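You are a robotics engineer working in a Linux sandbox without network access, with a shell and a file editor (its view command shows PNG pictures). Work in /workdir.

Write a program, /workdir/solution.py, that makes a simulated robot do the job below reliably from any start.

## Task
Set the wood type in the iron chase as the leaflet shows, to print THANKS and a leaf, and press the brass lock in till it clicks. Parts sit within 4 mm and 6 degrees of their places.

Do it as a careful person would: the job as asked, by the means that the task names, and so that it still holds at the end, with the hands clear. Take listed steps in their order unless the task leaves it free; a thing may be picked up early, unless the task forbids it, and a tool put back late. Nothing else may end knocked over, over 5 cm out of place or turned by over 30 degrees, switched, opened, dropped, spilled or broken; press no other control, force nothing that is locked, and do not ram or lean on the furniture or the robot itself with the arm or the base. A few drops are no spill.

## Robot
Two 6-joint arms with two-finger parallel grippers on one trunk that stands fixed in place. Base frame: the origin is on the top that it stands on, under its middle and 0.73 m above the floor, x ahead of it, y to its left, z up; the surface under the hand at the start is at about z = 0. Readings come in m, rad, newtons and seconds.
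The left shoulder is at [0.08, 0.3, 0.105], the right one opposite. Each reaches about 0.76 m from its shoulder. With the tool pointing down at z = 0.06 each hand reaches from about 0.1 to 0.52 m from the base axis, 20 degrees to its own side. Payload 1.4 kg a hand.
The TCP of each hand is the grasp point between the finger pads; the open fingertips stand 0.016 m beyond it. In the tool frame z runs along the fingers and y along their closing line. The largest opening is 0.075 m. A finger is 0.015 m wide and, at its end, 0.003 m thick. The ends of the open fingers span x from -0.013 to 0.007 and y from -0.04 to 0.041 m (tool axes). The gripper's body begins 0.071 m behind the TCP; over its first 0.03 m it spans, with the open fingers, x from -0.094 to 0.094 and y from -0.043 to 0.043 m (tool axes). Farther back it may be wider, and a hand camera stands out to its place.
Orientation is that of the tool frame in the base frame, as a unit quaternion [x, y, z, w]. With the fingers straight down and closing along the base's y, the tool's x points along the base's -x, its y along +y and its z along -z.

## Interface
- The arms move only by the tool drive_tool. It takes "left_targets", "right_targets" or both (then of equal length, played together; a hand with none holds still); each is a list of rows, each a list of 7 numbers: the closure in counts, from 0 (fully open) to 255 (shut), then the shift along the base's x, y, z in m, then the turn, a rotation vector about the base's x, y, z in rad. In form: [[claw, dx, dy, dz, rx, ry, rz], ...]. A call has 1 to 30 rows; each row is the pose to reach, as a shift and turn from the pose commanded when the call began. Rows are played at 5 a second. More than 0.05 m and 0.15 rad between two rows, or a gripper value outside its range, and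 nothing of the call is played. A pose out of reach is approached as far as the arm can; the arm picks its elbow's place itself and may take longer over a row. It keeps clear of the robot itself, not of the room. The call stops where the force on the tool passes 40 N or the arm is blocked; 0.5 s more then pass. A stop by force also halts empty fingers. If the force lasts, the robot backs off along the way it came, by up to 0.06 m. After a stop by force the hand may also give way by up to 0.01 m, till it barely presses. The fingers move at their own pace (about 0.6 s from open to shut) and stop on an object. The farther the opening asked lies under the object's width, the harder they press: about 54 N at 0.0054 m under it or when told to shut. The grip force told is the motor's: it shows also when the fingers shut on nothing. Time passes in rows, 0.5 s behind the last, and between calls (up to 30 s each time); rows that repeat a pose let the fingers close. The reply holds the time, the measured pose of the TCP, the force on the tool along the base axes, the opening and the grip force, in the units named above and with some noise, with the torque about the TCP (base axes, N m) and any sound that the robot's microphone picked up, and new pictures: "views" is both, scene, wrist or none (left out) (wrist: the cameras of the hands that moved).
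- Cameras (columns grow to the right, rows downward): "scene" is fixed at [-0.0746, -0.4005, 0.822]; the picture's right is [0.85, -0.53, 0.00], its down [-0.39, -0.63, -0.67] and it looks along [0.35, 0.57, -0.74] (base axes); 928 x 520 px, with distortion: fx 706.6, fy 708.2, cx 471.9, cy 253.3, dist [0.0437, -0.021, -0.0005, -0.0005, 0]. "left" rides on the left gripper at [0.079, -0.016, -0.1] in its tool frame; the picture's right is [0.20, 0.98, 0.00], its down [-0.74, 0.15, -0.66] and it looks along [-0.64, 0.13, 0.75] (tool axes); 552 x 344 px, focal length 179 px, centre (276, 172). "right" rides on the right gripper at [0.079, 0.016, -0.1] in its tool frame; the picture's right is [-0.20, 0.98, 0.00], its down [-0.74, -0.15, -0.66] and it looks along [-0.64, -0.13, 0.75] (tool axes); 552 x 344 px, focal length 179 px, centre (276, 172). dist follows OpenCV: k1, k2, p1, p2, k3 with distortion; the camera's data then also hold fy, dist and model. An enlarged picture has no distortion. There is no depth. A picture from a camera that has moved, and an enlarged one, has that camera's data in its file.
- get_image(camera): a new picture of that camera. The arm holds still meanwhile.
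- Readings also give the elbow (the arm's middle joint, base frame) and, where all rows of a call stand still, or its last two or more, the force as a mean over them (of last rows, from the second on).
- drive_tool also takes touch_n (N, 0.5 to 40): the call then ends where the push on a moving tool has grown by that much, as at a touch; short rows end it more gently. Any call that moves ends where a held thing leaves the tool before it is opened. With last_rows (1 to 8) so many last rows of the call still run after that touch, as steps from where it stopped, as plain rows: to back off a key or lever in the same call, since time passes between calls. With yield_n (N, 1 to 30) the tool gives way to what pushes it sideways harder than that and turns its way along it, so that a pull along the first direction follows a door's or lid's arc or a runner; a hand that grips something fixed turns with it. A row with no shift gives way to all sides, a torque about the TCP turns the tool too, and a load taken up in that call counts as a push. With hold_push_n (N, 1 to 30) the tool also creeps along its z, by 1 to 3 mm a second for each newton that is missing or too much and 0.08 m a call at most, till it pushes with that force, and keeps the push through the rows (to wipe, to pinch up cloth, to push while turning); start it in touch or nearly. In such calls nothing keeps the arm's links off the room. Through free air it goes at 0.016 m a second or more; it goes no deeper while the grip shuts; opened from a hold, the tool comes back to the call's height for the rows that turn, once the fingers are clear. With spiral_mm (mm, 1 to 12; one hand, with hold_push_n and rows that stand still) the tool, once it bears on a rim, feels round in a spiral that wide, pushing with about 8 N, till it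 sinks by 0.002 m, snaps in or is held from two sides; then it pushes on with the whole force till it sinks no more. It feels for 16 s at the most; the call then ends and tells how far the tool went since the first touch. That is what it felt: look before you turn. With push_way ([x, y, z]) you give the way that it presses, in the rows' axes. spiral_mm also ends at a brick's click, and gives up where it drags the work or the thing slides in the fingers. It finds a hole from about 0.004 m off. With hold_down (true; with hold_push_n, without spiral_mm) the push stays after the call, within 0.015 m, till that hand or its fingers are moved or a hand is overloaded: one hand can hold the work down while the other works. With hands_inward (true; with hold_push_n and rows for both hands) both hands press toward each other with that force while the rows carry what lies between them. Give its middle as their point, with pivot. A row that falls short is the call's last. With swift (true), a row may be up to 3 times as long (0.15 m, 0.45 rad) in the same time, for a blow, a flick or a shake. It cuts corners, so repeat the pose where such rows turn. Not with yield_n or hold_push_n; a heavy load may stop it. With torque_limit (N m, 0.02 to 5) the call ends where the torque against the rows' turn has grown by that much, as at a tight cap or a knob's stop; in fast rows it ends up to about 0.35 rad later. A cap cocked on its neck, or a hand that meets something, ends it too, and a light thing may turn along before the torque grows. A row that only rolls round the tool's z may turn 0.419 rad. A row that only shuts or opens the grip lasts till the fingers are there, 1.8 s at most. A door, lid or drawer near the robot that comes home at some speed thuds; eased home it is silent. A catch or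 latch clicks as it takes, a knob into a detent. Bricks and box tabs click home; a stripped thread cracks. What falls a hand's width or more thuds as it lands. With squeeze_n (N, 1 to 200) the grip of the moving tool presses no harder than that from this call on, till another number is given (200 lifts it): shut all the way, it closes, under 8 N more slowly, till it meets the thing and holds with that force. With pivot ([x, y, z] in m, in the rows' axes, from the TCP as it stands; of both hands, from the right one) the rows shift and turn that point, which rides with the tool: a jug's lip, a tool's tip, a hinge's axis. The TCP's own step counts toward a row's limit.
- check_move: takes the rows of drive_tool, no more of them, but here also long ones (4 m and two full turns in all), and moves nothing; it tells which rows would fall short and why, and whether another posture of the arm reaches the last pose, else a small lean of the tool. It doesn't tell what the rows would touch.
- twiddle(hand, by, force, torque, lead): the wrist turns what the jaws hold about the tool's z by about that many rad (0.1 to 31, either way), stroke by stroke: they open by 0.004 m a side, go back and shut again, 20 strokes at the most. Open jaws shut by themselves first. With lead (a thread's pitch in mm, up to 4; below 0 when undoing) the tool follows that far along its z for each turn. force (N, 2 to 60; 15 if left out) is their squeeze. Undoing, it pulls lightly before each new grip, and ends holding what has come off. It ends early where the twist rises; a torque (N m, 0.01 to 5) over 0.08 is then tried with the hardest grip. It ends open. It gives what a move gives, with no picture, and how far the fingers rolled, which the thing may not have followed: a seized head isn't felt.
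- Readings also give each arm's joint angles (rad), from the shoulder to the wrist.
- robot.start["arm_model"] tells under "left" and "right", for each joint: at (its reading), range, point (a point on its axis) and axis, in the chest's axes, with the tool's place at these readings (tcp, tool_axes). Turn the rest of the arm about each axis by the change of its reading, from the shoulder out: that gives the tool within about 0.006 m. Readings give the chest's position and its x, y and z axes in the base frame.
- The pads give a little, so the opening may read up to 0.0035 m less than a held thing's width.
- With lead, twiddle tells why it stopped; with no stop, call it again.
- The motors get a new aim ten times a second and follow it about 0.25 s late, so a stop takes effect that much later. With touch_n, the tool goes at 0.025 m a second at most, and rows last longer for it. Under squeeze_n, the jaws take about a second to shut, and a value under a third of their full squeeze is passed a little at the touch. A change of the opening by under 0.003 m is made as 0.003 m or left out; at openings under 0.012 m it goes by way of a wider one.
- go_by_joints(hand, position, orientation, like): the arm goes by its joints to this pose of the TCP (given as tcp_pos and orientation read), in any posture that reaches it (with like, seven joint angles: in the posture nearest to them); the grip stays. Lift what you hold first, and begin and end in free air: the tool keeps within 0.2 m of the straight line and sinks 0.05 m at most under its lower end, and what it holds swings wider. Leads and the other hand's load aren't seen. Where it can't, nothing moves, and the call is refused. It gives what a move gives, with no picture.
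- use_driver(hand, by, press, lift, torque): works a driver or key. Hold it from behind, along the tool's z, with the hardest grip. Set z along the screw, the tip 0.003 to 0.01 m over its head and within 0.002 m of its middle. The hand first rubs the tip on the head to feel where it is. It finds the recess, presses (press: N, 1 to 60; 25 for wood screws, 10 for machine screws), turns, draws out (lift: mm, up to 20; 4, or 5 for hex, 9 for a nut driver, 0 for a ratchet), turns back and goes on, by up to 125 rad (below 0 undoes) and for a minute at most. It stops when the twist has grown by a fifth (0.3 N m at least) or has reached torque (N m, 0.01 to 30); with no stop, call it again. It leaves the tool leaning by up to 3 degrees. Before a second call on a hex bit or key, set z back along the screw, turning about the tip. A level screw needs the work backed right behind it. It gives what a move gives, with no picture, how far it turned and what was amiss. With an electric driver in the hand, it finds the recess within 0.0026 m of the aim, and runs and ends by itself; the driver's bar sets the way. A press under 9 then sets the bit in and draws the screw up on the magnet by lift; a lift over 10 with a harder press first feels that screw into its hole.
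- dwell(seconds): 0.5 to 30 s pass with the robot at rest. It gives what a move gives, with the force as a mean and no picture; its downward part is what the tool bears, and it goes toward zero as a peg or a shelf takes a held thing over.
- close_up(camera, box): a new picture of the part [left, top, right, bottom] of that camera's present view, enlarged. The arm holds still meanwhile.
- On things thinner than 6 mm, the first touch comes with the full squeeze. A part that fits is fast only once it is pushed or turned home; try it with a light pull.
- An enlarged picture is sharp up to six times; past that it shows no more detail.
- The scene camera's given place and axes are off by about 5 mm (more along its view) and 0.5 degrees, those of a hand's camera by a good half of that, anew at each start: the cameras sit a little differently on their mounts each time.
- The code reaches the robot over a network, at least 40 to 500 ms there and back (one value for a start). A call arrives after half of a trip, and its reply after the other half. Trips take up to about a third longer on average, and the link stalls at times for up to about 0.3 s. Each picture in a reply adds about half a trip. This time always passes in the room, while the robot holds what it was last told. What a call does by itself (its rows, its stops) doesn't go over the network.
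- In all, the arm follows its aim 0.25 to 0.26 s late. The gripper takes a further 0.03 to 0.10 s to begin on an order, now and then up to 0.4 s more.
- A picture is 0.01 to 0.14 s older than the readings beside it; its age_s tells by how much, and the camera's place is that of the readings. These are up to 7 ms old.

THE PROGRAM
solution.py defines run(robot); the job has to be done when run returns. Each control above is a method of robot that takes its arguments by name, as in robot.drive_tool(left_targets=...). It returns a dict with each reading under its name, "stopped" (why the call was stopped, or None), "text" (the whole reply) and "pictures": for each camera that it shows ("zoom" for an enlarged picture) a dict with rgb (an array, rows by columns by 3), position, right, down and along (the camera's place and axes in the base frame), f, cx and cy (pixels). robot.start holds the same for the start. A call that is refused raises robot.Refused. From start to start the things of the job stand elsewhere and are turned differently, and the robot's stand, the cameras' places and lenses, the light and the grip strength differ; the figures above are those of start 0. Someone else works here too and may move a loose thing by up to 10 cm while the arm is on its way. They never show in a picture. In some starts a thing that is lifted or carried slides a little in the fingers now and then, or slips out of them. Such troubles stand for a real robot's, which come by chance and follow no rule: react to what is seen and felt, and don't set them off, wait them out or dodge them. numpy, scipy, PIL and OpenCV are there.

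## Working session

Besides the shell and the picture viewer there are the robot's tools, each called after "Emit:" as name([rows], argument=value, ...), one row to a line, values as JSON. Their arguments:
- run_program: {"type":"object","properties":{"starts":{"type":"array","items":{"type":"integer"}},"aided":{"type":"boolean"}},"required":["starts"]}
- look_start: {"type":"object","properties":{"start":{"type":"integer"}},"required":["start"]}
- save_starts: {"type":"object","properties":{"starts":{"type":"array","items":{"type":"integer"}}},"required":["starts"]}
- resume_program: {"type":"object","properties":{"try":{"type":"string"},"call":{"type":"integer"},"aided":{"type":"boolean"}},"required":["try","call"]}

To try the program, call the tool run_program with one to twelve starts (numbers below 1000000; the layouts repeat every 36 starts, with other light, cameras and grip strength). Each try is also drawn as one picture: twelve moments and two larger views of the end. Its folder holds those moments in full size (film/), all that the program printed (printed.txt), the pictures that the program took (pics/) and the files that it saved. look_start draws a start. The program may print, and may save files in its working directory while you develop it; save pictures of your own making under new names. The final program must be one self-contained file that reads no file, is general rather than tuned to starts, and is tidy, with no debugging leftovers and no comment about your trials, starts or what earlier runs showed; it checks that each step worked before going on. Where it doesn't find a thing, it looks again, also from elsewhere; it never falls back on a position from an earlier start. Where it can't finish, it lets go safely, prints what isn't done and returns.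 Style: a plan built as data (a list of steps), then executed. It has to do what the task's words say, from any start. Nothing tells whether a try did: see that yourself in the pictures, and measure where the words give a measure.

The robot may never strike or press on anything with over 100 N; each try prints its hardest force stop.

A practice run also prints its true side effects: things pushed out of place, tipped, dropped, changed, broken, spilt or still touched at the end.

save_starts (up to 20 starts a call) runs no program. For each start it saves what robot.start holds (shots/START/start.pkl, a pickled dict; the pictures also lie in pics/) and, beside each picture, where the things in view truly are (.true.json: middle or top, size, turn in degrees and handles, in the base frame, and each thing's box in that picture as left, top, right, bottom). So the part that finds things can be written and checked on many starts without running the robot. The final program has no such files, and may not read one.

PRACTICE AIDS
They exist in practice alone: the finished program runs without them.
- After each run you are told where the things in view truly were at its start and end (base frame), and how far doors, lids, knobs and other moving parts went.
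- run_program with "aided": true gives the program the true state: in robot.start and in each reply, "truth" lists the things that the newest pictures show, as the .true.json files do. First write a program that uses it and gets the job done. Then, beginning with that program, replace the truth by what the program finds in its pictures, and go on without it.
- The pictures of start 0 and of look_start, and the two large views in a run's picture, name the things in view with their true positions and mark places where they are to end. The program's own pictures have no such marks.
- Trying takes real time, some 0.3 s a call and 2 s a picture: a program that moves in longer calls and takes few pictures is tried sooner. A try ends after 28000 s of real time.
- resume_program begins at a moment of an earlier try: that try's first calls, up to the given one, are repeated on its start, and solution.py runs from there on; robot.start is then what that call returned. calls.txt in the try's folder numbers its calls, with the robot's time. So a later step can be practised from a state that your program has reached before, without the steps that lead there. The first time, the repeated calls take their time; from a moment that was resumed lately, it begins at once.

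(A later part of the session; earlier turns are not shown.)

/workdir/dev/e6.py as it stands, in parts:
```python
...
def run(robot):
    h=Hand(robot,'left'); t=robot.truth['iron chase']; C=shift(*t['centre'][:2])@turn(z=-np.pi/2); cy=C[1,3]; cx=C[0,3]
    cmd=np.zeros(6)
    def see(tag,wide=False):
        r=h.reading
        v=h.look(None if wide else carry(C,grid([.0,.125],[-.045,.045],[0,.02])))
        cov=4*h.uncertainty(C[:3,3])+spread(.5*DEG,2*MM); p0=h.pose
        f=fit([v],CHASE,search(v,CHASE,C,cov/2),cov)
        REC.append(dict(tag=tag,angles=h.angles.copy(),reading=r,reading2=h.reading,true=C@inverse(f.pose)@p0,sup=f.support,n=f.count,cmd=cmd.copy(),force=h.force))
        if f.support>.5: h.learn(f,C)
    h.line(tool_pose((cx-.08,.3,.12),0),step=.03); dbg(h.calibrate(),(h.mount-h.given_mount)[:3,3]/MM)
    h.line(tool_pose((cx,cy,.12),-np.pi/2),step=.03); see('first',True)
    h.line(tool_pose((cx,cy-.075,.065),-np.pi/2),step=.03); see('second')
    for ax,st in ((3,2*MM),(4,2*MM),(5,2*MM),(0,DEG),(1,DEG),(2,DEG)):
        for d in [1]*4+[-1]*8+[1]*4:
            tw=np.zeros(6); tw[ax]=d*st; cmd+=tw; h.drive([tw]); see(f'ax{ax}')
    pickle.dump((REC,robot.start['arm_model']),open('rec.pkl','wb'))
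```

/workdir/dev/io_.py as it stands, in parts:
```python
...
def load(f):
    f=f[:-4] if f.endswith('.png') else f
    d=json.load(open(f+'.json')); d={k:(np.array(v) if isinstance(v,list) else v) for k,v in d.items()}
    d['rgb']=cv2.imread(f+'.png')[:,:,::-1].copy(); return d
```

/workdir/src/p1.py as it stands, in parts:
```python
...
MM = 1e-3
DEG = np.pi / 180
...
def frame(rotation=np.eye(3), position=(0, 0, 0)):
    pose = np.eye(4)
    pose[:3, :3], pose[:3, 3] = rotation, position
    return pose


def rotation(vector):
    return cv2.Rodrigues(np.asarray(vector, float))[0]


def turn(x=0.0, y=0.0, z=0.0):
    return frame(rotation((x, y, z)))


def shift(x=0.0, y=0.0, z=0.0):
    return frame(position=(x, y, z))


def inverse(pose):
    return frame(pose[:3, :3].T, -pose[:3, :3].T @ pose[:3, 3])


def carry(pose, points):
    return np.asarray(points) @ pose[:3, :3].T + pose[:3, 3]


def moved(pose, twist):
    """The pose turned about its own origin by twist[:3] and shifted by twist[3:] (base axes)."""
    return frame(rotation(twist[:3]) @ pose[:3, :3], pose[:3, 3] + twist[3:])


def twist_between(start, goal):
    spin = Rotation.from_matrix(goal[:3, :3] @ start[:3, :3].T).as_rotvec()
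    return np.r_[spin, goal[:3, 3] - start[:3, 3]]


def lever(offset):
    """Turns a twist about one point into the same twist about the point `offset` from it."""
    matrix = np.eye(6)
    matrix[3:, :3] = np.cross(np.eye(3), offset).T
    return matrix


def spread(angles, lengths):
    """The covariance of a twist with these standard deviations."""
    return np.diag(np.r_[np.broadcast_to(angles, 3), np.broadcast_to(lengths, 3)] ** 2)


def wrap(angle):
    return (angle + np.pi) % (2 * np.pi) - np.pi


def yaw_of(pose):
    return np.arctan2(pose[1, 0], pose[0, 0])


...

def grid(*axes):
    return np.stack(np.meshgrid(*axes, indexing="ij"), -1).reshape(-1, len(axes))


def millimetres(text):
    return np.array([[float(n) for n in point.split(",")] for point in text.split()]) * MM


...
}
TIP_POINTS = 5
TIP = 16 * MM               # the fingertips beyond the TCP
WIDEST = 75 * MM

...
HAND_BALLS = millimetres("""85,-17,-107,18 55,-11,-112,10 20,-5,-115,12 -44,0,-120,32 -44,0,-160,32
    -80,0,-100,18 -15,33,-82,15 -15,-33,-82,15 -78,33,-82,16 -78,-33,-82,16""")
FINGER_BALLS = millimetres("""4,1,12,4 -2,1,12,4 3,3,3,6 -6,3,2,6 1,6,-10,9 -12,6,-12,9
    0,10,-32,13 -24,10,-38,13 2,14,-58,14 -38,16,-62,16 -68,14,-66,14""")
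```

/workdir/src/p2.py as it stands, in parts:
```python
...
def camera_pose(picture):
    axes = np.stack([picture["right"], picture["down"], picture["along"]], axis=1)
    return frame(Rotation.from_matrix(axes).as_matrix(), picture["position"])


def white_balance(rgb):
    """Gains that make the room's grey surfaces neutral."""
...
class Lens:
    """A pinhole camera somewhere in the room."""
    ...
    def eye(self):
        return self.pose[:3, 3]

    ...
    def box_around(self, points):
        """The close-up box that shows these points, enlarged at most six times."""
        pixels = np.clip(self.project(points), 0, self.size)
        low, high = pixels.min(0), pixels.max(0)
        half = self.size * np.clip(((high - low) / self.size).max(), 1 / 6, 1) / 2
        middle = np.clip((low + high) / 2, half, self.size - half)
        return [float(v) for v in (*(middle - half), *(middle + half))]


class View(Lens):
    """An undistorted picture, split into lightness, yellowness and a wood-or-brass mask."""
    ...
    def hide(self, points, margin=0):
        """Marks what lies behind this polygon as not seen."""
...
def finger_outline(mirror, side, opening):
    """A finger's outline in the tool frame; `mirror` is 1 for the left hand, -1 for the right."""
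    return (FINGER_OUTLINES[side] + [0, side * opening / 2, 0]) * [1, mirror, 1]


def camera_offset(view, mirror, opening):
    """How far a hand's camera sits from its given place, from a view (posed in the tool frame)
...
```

View /workdir/m.png

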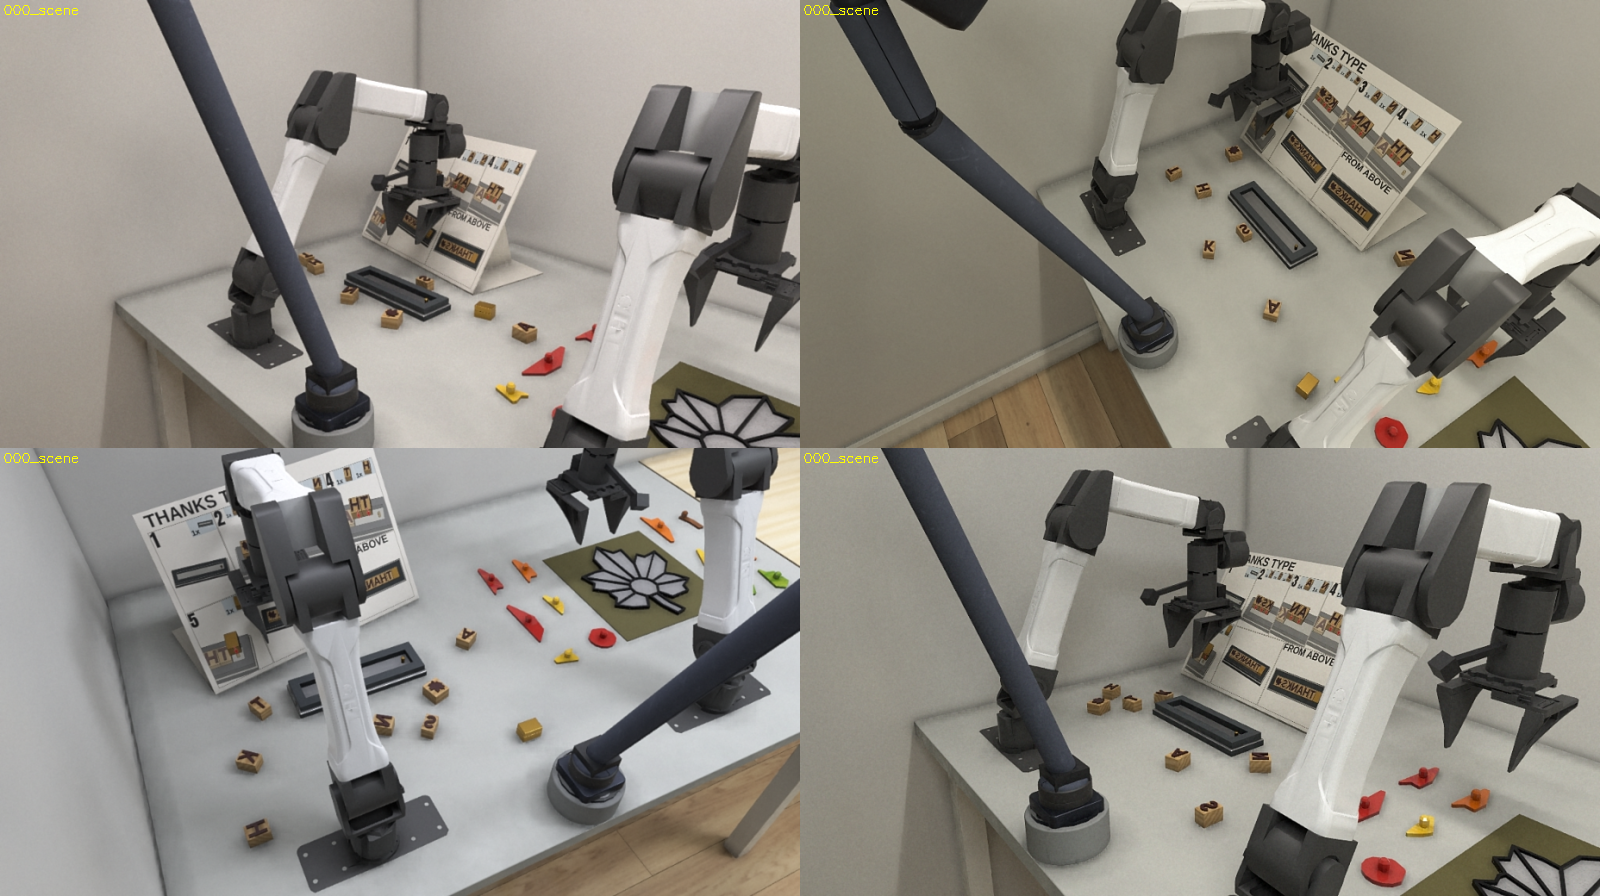

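```bash
cd /workdir && cat > src/p3.py <<'EOF'


# ---------------------------------------------------------------------------------------------
# The cameras and the arms
# ---------------------------------------------------------------------------------------------

DOWN = turn(y=np.pi)        # fingers straight down, the camera on the robot's side
JOINTS = [0, 1, 3, 4, 5, 6]
STILL = np.zeros(6)

# How well a thing's pose is known beforehand, in its own axes.
FIXED = spread(0.05 * DEG, 0.05 * MM)
STANDING = spread((0.1 * DEG, 0.1 * DEG, 9), (9, 9, 0.1 * MM))


class Trouble(Exception):
    """A step did not work; the message tells what was seen or felt."""


def heading(tool):
    """Splits a tool's orientation into a turn about the vertical and a lean (a rotation vector)."""
    axis = cross((0, 0, -1), tool[:3, 2])
    lean = axis * np.arccos(np.clip(-tool[2, 2], -1, 1)) / max(np.linalg.norm(axis), 1e-9)
    return yaw_of(turn(*-lean) @ tool @ inverse(DOWN)), lean


def tool_pose(position, yaw, lean=(0, 0, 0)):
    return shift(*position) @ turn(*lean) @ turn(z=yaw) @ DOWN


class Eye:
    """A camera whose given place errs; a Kalman filter learns the error from things it sees."""

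    def uncertainty(self, point):
        rows = self.sensitivity(point)
        return rows @ self.doubt @ rows.T

    def learn(self, view, found, truth, slack=FIXED):
        """Takes in that a thing fitted as `found` in the view is at `truth`, give or take `slack`.
        The view is corrected too; returns the thing's pose as seen after that."""
        seen = inverse(view.pose) @ found.pose
        noise = 2 * np.linalg.inv(found.information + np.linalg.inv(spread(0.3, 0.1)))
        noise += in_base_axes(slack, truth)
        rows = self.sensitivity(found.pose[:3, 3])
        gain = self.doubt @ rows.T @ np.linalg.inv(rows @ self.doubt @ rows.T + noise)
        before = self.error
        for _ in range(3):
            miss = twist_between(self.camera @ seen, truth) + rows @ (self.error - before)
            self.error = before + gain @ miss
        self.doubt = self.doubt - gain @ rows @ self.doubt
        view.pose = self.camera
        return self.camera @ seen


class Scene(Eye):
    """The fixed camera."""

    def __init__(self, robot):
        self.robot, self.picture = robot, robot.start["pictures"]["scene"]
        self.given, self.gains = camera_pose(self.picture), white_balance(self.picture["rgb"])
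        self.error, self.doubt = np.zeros(6), spread(0.6 * DEG, 8 * MM)

    @property
    def camera(self):
        return moved(self.given, self.error)

    def sensitivity(self, point):
        return lever(point - self.given[:3, 3])

    def look(self, points=None):
        box = Lens(self.picture, self.camera).box_around(points)
        picture = self.robot.close_up(camera="scene", box=box)["pictures"]["zoom"]
        return View(picture, self.camera, self.gains)


class Arm:
    """The kinematics of one arm."""

    def __init__(self, model, chest):
        self.zero = np.array(model["at"])[JOINTS]
        self.limits = np.array(model["range"])[JOINTS]
        self.points = np.array(model["point"])[JOINTS] + chest
        self.axes = np.array(model["axis"])[JOINTS]
        self.axes /= np.linalg.norm(self.axes, axis=1, keepdims=True)
        axes = Rotation.from_matrix(np.array(model["tool_axes"]).T).as_matrix()
        self.tool = frame(axes, np.array(model["tcp"]) + chest)
        self.wrist = carry(inverse(self.tool), self.points[-1])
        self.base = self.points[0] * [1, 1, 0]

    def forward(self, angles):
        """The tool's pose, its Jacobian and the joints' places."""
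        spin, origin, points, axes = np.eye(3), np.zeros(3), np.empty((6, 3)), np.empty((6, 3))
        for i, angle in enumerate(angles - self.zero):
            points[i], axes[i] = spin @ self.points[i] + origin, spin @ self.axes[i]
            spin = spin @ rotation(self.axes[i] * angle)
            origin = points[i] - spin @ self.points[i]
        tool = frame(spin, origin) @ self.tool
        return tool, np.vstack([axes.T, cross(axes.T, (tool[:3, 3] - points).T)]), points

    def bearing(self, point):
        return np.arctan2(point[1] - self.base[1], point[0] - self.base[0])

    def roll(self, tool):
        """How far the tool is turned about the vertical from facing away from the arm's foot."""
        return wrap(heading(tool)[0] - self.bearing(carry(tool, self.wrist)))

    def solve(self, tool):
        """Joint angles (elbow up, limits not applied) for a tool pose, or None."""
        angles = np.array([self.bearing(carry(tool, self.wrist)) * self.axes[0, 2], 0.3, 1.7, 1.1,
                           np.pi / 2, self.roll(tool) * self.axes[5, 2]])
        for _ in range(14):
            pose, jacobian, _ = self.forward(angles)
            error = twist_between(pose, tool)
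            if np.abs(error).max() < 2e-5:
                return angles
            step = np.linalg.solve(jacobian.T @ jacobian + 1e-6 * np.eye(6), jacobian.T @ error)
            angles = angles + step * min(1, 0.5 / np.abs(step).max())
        return None


class Hand(Eye):
    """One arm with its gripper and its camera.

    The error of its readings has three shares: offsets of the six joints, a shift of the arm's
    foot, and a twist of the tool that fades and is renewed as the arm moves.
    """

    PLAY = spread(0.6 * DEG, 2 * MM)

    def __init__(self, robot, side):
        start = robot.start
        self.robot, self.side, self.mirror = robot, side, 1 if side == "left" else -1
        self.arm = Arm(start["arm_model"][side], np.array(start["chest position"]))
        self.claw, self.clicked = 0, False
        self.load, self.held = None, None       # the part in the fingers, its pose in the tool frame
        self.read(start)
        self.picture = start["pictures"][side]
        self.gains = white_balance(self.picture["rgb"])
        self.mount = inverse(self.reading) @ camera_pose(self.picture)
        self.calibrated = self.registered = False
        self.error = np.zeros(14)
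        self.doubt = np.diag(np.r_[np.array([1, 1.5, 1.5, 2.5, 2.5, 2]) * DEG, [12 * MM] * 2,
                                   np.sqrt(np.diag(self.PLAY))] ** 2)

    # -- where the hand is --

    def read(self, reply):
        orientation = Rotation.from_quat(reply[f"{self.side}_orientation"])
        self.reading = frame(orientation.as_matrix(), reply[f"{self.side}_tcp_pos"])
        self.angles = np.array(reply[f"{self.side}_joint angles"])[JOINTS]
        self.opening = reply[f"{self.side}_opening"]
        self.clicked |= "click" in reply["text"].lower()

    def extra(self):
        return self.error[8:] + np.r_[0, 0, 0, self.error[6:8], 0]

    @property
    def pose(self):
        """The best estimate of the tool's true pose."""
        told, true = (self.arm.forward(self.angles + offset)[0] for offset in (0, self.error[:6]))
        return moved(self.reading, twist_between(told, true) + self.extra())

    @property
    def camera(self):
        return self.pose @ self.mount

    def sensitivity(self, point):
        """How the error's shares move a point that rides with the tool."""
        tool, jacobian, _ = self.arm.forward(self.angles + self.error[:6])
        offset = point - tool[:3, 3] - self.extra()[3:]
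        return lever(offset) @ np.c_[jacobian, np.eye(6)[:, 3:5], np.eye(6)]

    def angles_for(self, pose):
        """The joint readings at which the tool would truly have this pose, or None."""
        angles = self.arm.solve(moved(pose, -self.extra()))
        return None if angles is None else angles - self.error[:6]

    def leeway(self, angles):
        """How far the nearest joint is from its limit, or the elbow from stretching out."""
        room = np.minimum(angles - self.arm.limits[:, 0], self.arm.limits[:, 1] - angles)
        return min(room.min(), 0.5 * (angles[2] - 0.45))

    def balls(self, pose, opening, angles):
        """Balls (x, y, z, radius) that cover the fingers, and those for the hand and forearm."""
        finger = FINGER_BALLS + [0, opening / 2, 0, 0]
        local = np.vstack([finger, finger * [1, -1, 1, 1], HAND_BALLS * [1, self.mirror, 1, 1]])
        balls = np.c_[carry(pose, local[:, :3]), local[:, 3]]
        elbow, wrist, knuckle = self.arm.forward(angles + self.error[:6])[2][2:5] + self.extra()[3:]
        outward = np.cross(np.cross(knuckle - wrist, knuckle - elbow), pose[:3, 2])
        outward *= np.sign(outward @ (knuckle - elbow)) / (np.linalg.norm(outward) + 1e-9)
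        arm = np.c_[[elbow, (elbow + wrist) / 2, wrist, knuckle + 0.022 * outward], [0.04] * 4]
        return balls[:2 * len(finger)], np.vstack([balls[2 * len(finger):], arm])

    # -- moving --

    def drive(self, twists, rest=2, **options):
        """Plays twists from the commanded pose and rests at the last; returns why it stopped."""
        rows = [[self.claw, *map(float, twist[3:]), *map(float, twist[:3])]
                for twist in [*twists, *[twists[-1]] * rest]]
        before = self.reading
        reply = self.robot.drive_tool(**{f"{self.side}_targets": rows}, **options)
        self.read(reply)
        step = twist_between(before, self.reading)
        keep = np.exp(-(np.linalg.norm(step[3:]) + 0.05 * np.linalg.norm(step[:3])) / 0.3)
        fade = np.r_[np.ones(8), np.full(6, keep)]
        self.error = self.error * fade
        self.doubt = self.doubt * np.outer(fade, fade)
        self.doubt[8:, 8:] += self.PLAY * (1.05 - keep ** 2)
        return reply["stopped"]

    def follow(self, poses, **options):
        """Moves through true poses, one to a row; returns why it stopped early, if it did."""
        here, origin, readings = self.arm.forward(self.angles_for(self.pose))[0], self.reading, []
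        for pose in poses:
            angles = self.angles_for(pose)
            if angles is None:
                raise Trouble(f"the {self.side} arm can't reach {np.round(pose[:3, 3], 3)}")
            readings.append(moved(origin, twist_between(here, self.arm.forward(angles)[0])))
        while readings:
            rows, readings = readings[:20], readings[20:]
            stopped = self.drive([twist_between(origin, row) for row in rows],
                                 rest=0 if readings else 2, **options)
            if stopped:
                return stopped
            origin = rows[-1]
        return None

    def line(self, goal, step=12 * MM, **options):
        """Moves straight to a nearby pose."""
        return self.follow(straight(self.pose, goal, step), **options)

    def settle(self, goal, tolerance=1.5 * MM, tries=3):
        """Moves to a nearby pose and makes up for what the joints' friction keeps back."""
        for _ in range(tries):
            stopped = self.line(goal)
            if stopped:
                raise Trouble(f"the {self.side} arm was stopped: {stopped}")
            miss = twist_between(self.pose, goal)
            if np.linalg.norm(miss[3:]) < tolerance and np.linalg.norm(miss[:3]) < 1 * DEG:
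                return

    def grip(self, opening):
        claw = int(round(255 * (1 - opening / WIDEST)))
        if claw != self.claw:
            self.claw = claw
            self.drive([STILL], rest=2)

    # -- looking --

    def look(self, points=None):
        """A view of these points of the room (None: the whole field), with the fingers masked."""
        tool = self.pose
        box = Lens(self.picture, tool @ self.mount).box_around(points)
        picture = self.robot.close_up(camera=self.side, box=box)["pictures"]["zoom"]
        view = View(picture, tool @ self.mount, self.gains)
        margin = view.f * (0.012 if self.calibrated else 0.05)
        for side in (-1, 1):
            view.hide(carry(tool, finger_outline(self.mirror, side, self.opening)), margin)
        view.hide(carry(tool, PALM), margin)
        return view

    def calibrate(self):
        """Finds the camera's true place on the hand from the wide open fingertips."""
        if not self.calibrated:
            self.grip(WIDEST)
            tips = [finger_outline(self.mirror, side, 0.095)[:TIP_POINTS] for side in (-1, 1)]
            view = self.look(carry(self.pose, np.vstack(tips)))
            view.pose = self.mount
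            offset = camera_offset(view, self.mirror, WIDEST)
            if offset is not None and np.linalg.norm(offset) < 16 * MM:
                self.mount, self.calibrated = shift(*offset) @ self.mount, True
EOF
python3 - <<'EOF'
s=open('/workdir/src/p1.py').read()
s=s.replace('''def twist_between(start, goal):
    spin = Rotation.from_matrix(goal[:3, :3] @ start[:3, :3].T).as_rotvec()
    return np.r_[spin, goal[:3, 3] - start[:3, 3]]
''','''def twist_between(start, goal):
    spin = goal[:3, :3] @ start[:3, :3].T
    axis = (spin - spin.T)[[2, 0, 1], [1, 2, 0]] / 2
    sine, cosine = np.sqrt(axis @ axis), (np.trace(spin) - 1) / 2
    if cosine < -0.99:
        axis = Rotation.from_matrix(spin).as_rotvec()
    elif sine > 1e-9:
        axis *= np.arctan2(sine, cosine) / sine
    return np.concatenate([axis, goal[:3, 3] - start[:3, 3]])


def straight(start, goal, step):
    """Poses from just after `start` to `goal`, at most `step` apart."""
    twist = twist_between(start, goal)
    count = int(max(np.linalg.norm(twist[3:]) / step, np.linalg.norm(twist[:3]) / 0.1)) + 1
    return [moved(start, twist * (i + 1) / count) for i in range(count)]


def cross(a, b):
    return np.array([a[1] * b[2] - a[2] * b[1], a[2] * b[0] - a[0] * b[2], a[0] * b[1] - a[1] * b[0]])
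''')
s=s.replace('''def wrap(angle):''','''def in_base_axes(covariance, pose):
    axes = np.kron(np.eye(2), pose[:3, :3])
    return axes @ covariance @ axes.T


def wrap(angle):''')
s=s.replace('''def grid(*axes):''','''def levelled(pose, height=0.0):
    return shift(*pose[:2, 3], height) @ turn(z=yaw_of(pose))


def apart(a, b):
    """The level distance between two poses."""
    return np.linalg.norm(a[:2, 3] - b[:2, 3])


def grid(*axes):''')
s=s.replace('''TIP_POINTS = 5
''','''TIP_POINTS = 5
PALM = millimetres("-30,-70,-62 -30,70,-62 -30,70,-200 -30,-70,-200")
''')
open('/workdir/src/p1.py','w').write(s)
s=open('/workdir/src/p2.py').read()
s=s.replace('''        """The close-up box that shows these points, enlarged at most six times."""
''','''        """The close-up box that shows these points (None: all), enlarged at most six times."""
        if points is None:
            return [0, 0, *map(int, self.size)]
''')
open('/workdir/src/p2.py','w').write(s)
import pickle
L=pickle.load(open('/workdir/runs/009_start0/log.pkl','rb'))
print(L[0][2]['text'][:300]); print('---'); print(L[1][2]['text'][:900]); print(L[1][2].keys()); print(L[0][2]['arm_model']['left'])
EOF
```

```text
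clock: 0.0
left_tcp_pos: [0.3976, 0.2972, 0.1043]
left_orientation: [0.0, 1.0, -0.002, -0.011]
left_force: [-0.2, -1.0, 0.7]
left_wrist_torque: [0.03, -0.01, 0.0]
left_opening: 0.075
left_grip_force: 0.0
left_joint angles: [0.005, 0.449, 0.0, 1.36, 1.354, 1.567, 0.005]
left_elbow: [0.1941, 0.2989, 0
---
clock: 2.0
left_tcp_pos: [0.2588, 0.2996, 0.1206]
left_orientation: [0.001, 1.0, 0.0, -0.004]
left_force: [1.5, 0.2, 0.3]
left_mean force: [1.5, -0.11, 0.5]
left_wrist_torque: [-0.03, 0.02, 0.02]
left_opening: 0.075
left_grip_force: 0.0
left_joint angles: [0.002, -0.103, 0.0, 1.943, 1.311, 1.571, 0.0]
left_elbow: [0.053, 0.3, 0.368]
right_tcp_pos: [0.398, -0.2969, 0.1206]
right_orientation: [0.0, 1.0, 0.001, -0.014]
right_force: [-0.8, 0.6, 0.7]
right_mean force: [-0.01, 0.04, -0.18]
right_wrist_torque: [0.0, 0.0, 0.02]
right_opening: 0.075
right_grip_force: 0.0
right_joint angles: [0.007, 0.459, 0.0, 1.279, 1.431, 1.567, 0.007]
right_elbow: [0.1971, -0.299, 0.342]
left joints allow a turn about the tool's z of: [2.094, -2.094]
chest position: [-0.0, 0.0001, 0.105]
chest axes: [[1.0, 0.0, 0.0], [0.0, 1.0, 0.0], [0.0, 0.0, 1.0]]
dict_keys(['stopped', 'text', 'clock', 'left_tcp_pos', 'left_orientation', 'left_force', 'left_mean force', 'left_wrist_torque', 'left_opening', 'left_grip_force', 'left_joint angles', 'left_elbow', 'right_tcp_pos', 'right_orientation', 'right_force', 'right_mean force', 'right_wrist_torque', 'right_opening', 'right_grip_force', 'right_joint angles', 'right_elbow', "left joints allow a turn about the tool's z of", 'chest position', 'chest axes', 'truth', 'pictures'])
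{'at': [0.00593, 0.44768, 0.0, 1.36048, 1.35455, 1.568, 0.00559], 'range': [[-2.58309, 3.01942], [-1.53589, 2.05949], [0.0, 0.0], [0.03491, 3.05433], [-1.53589, 1.53589], [0.03491, 3.10669], [-2.05949, 2.05949]], 'point': [[0.06, 0.3, -0.0409], [0.08, 0.2999, 0.0], [0.08, 0.2999, 0.0], [0.1943, 0.2992, 0.238], [0.4465, 0.2977, 0.2387], [0.4845, 0.2975, 0.1639], [0.4442, 0.2976, 0.1294]], 'axis': [[0.0, 0.0, -1.0], [0.0059, 1.0, 0.0], [0.0, 0.0, 0.0], [0.0059, 1.0, 0.0], [0.0059, 1.0, 0.0], [0.9998, -0.0059, -0.0211], [0.0211, 0.0027, 0.9998]], 'slides': [False, False, False, False, False, False, False], 'tcp': [0.3975, 0.2973, -0.0006], 'tool_axes': [[-0.9998, 0.0003, 0.0211], [0.0002, 1.0, -0.0027], [-0.0211, -0.0027, -0.9998]]}
```

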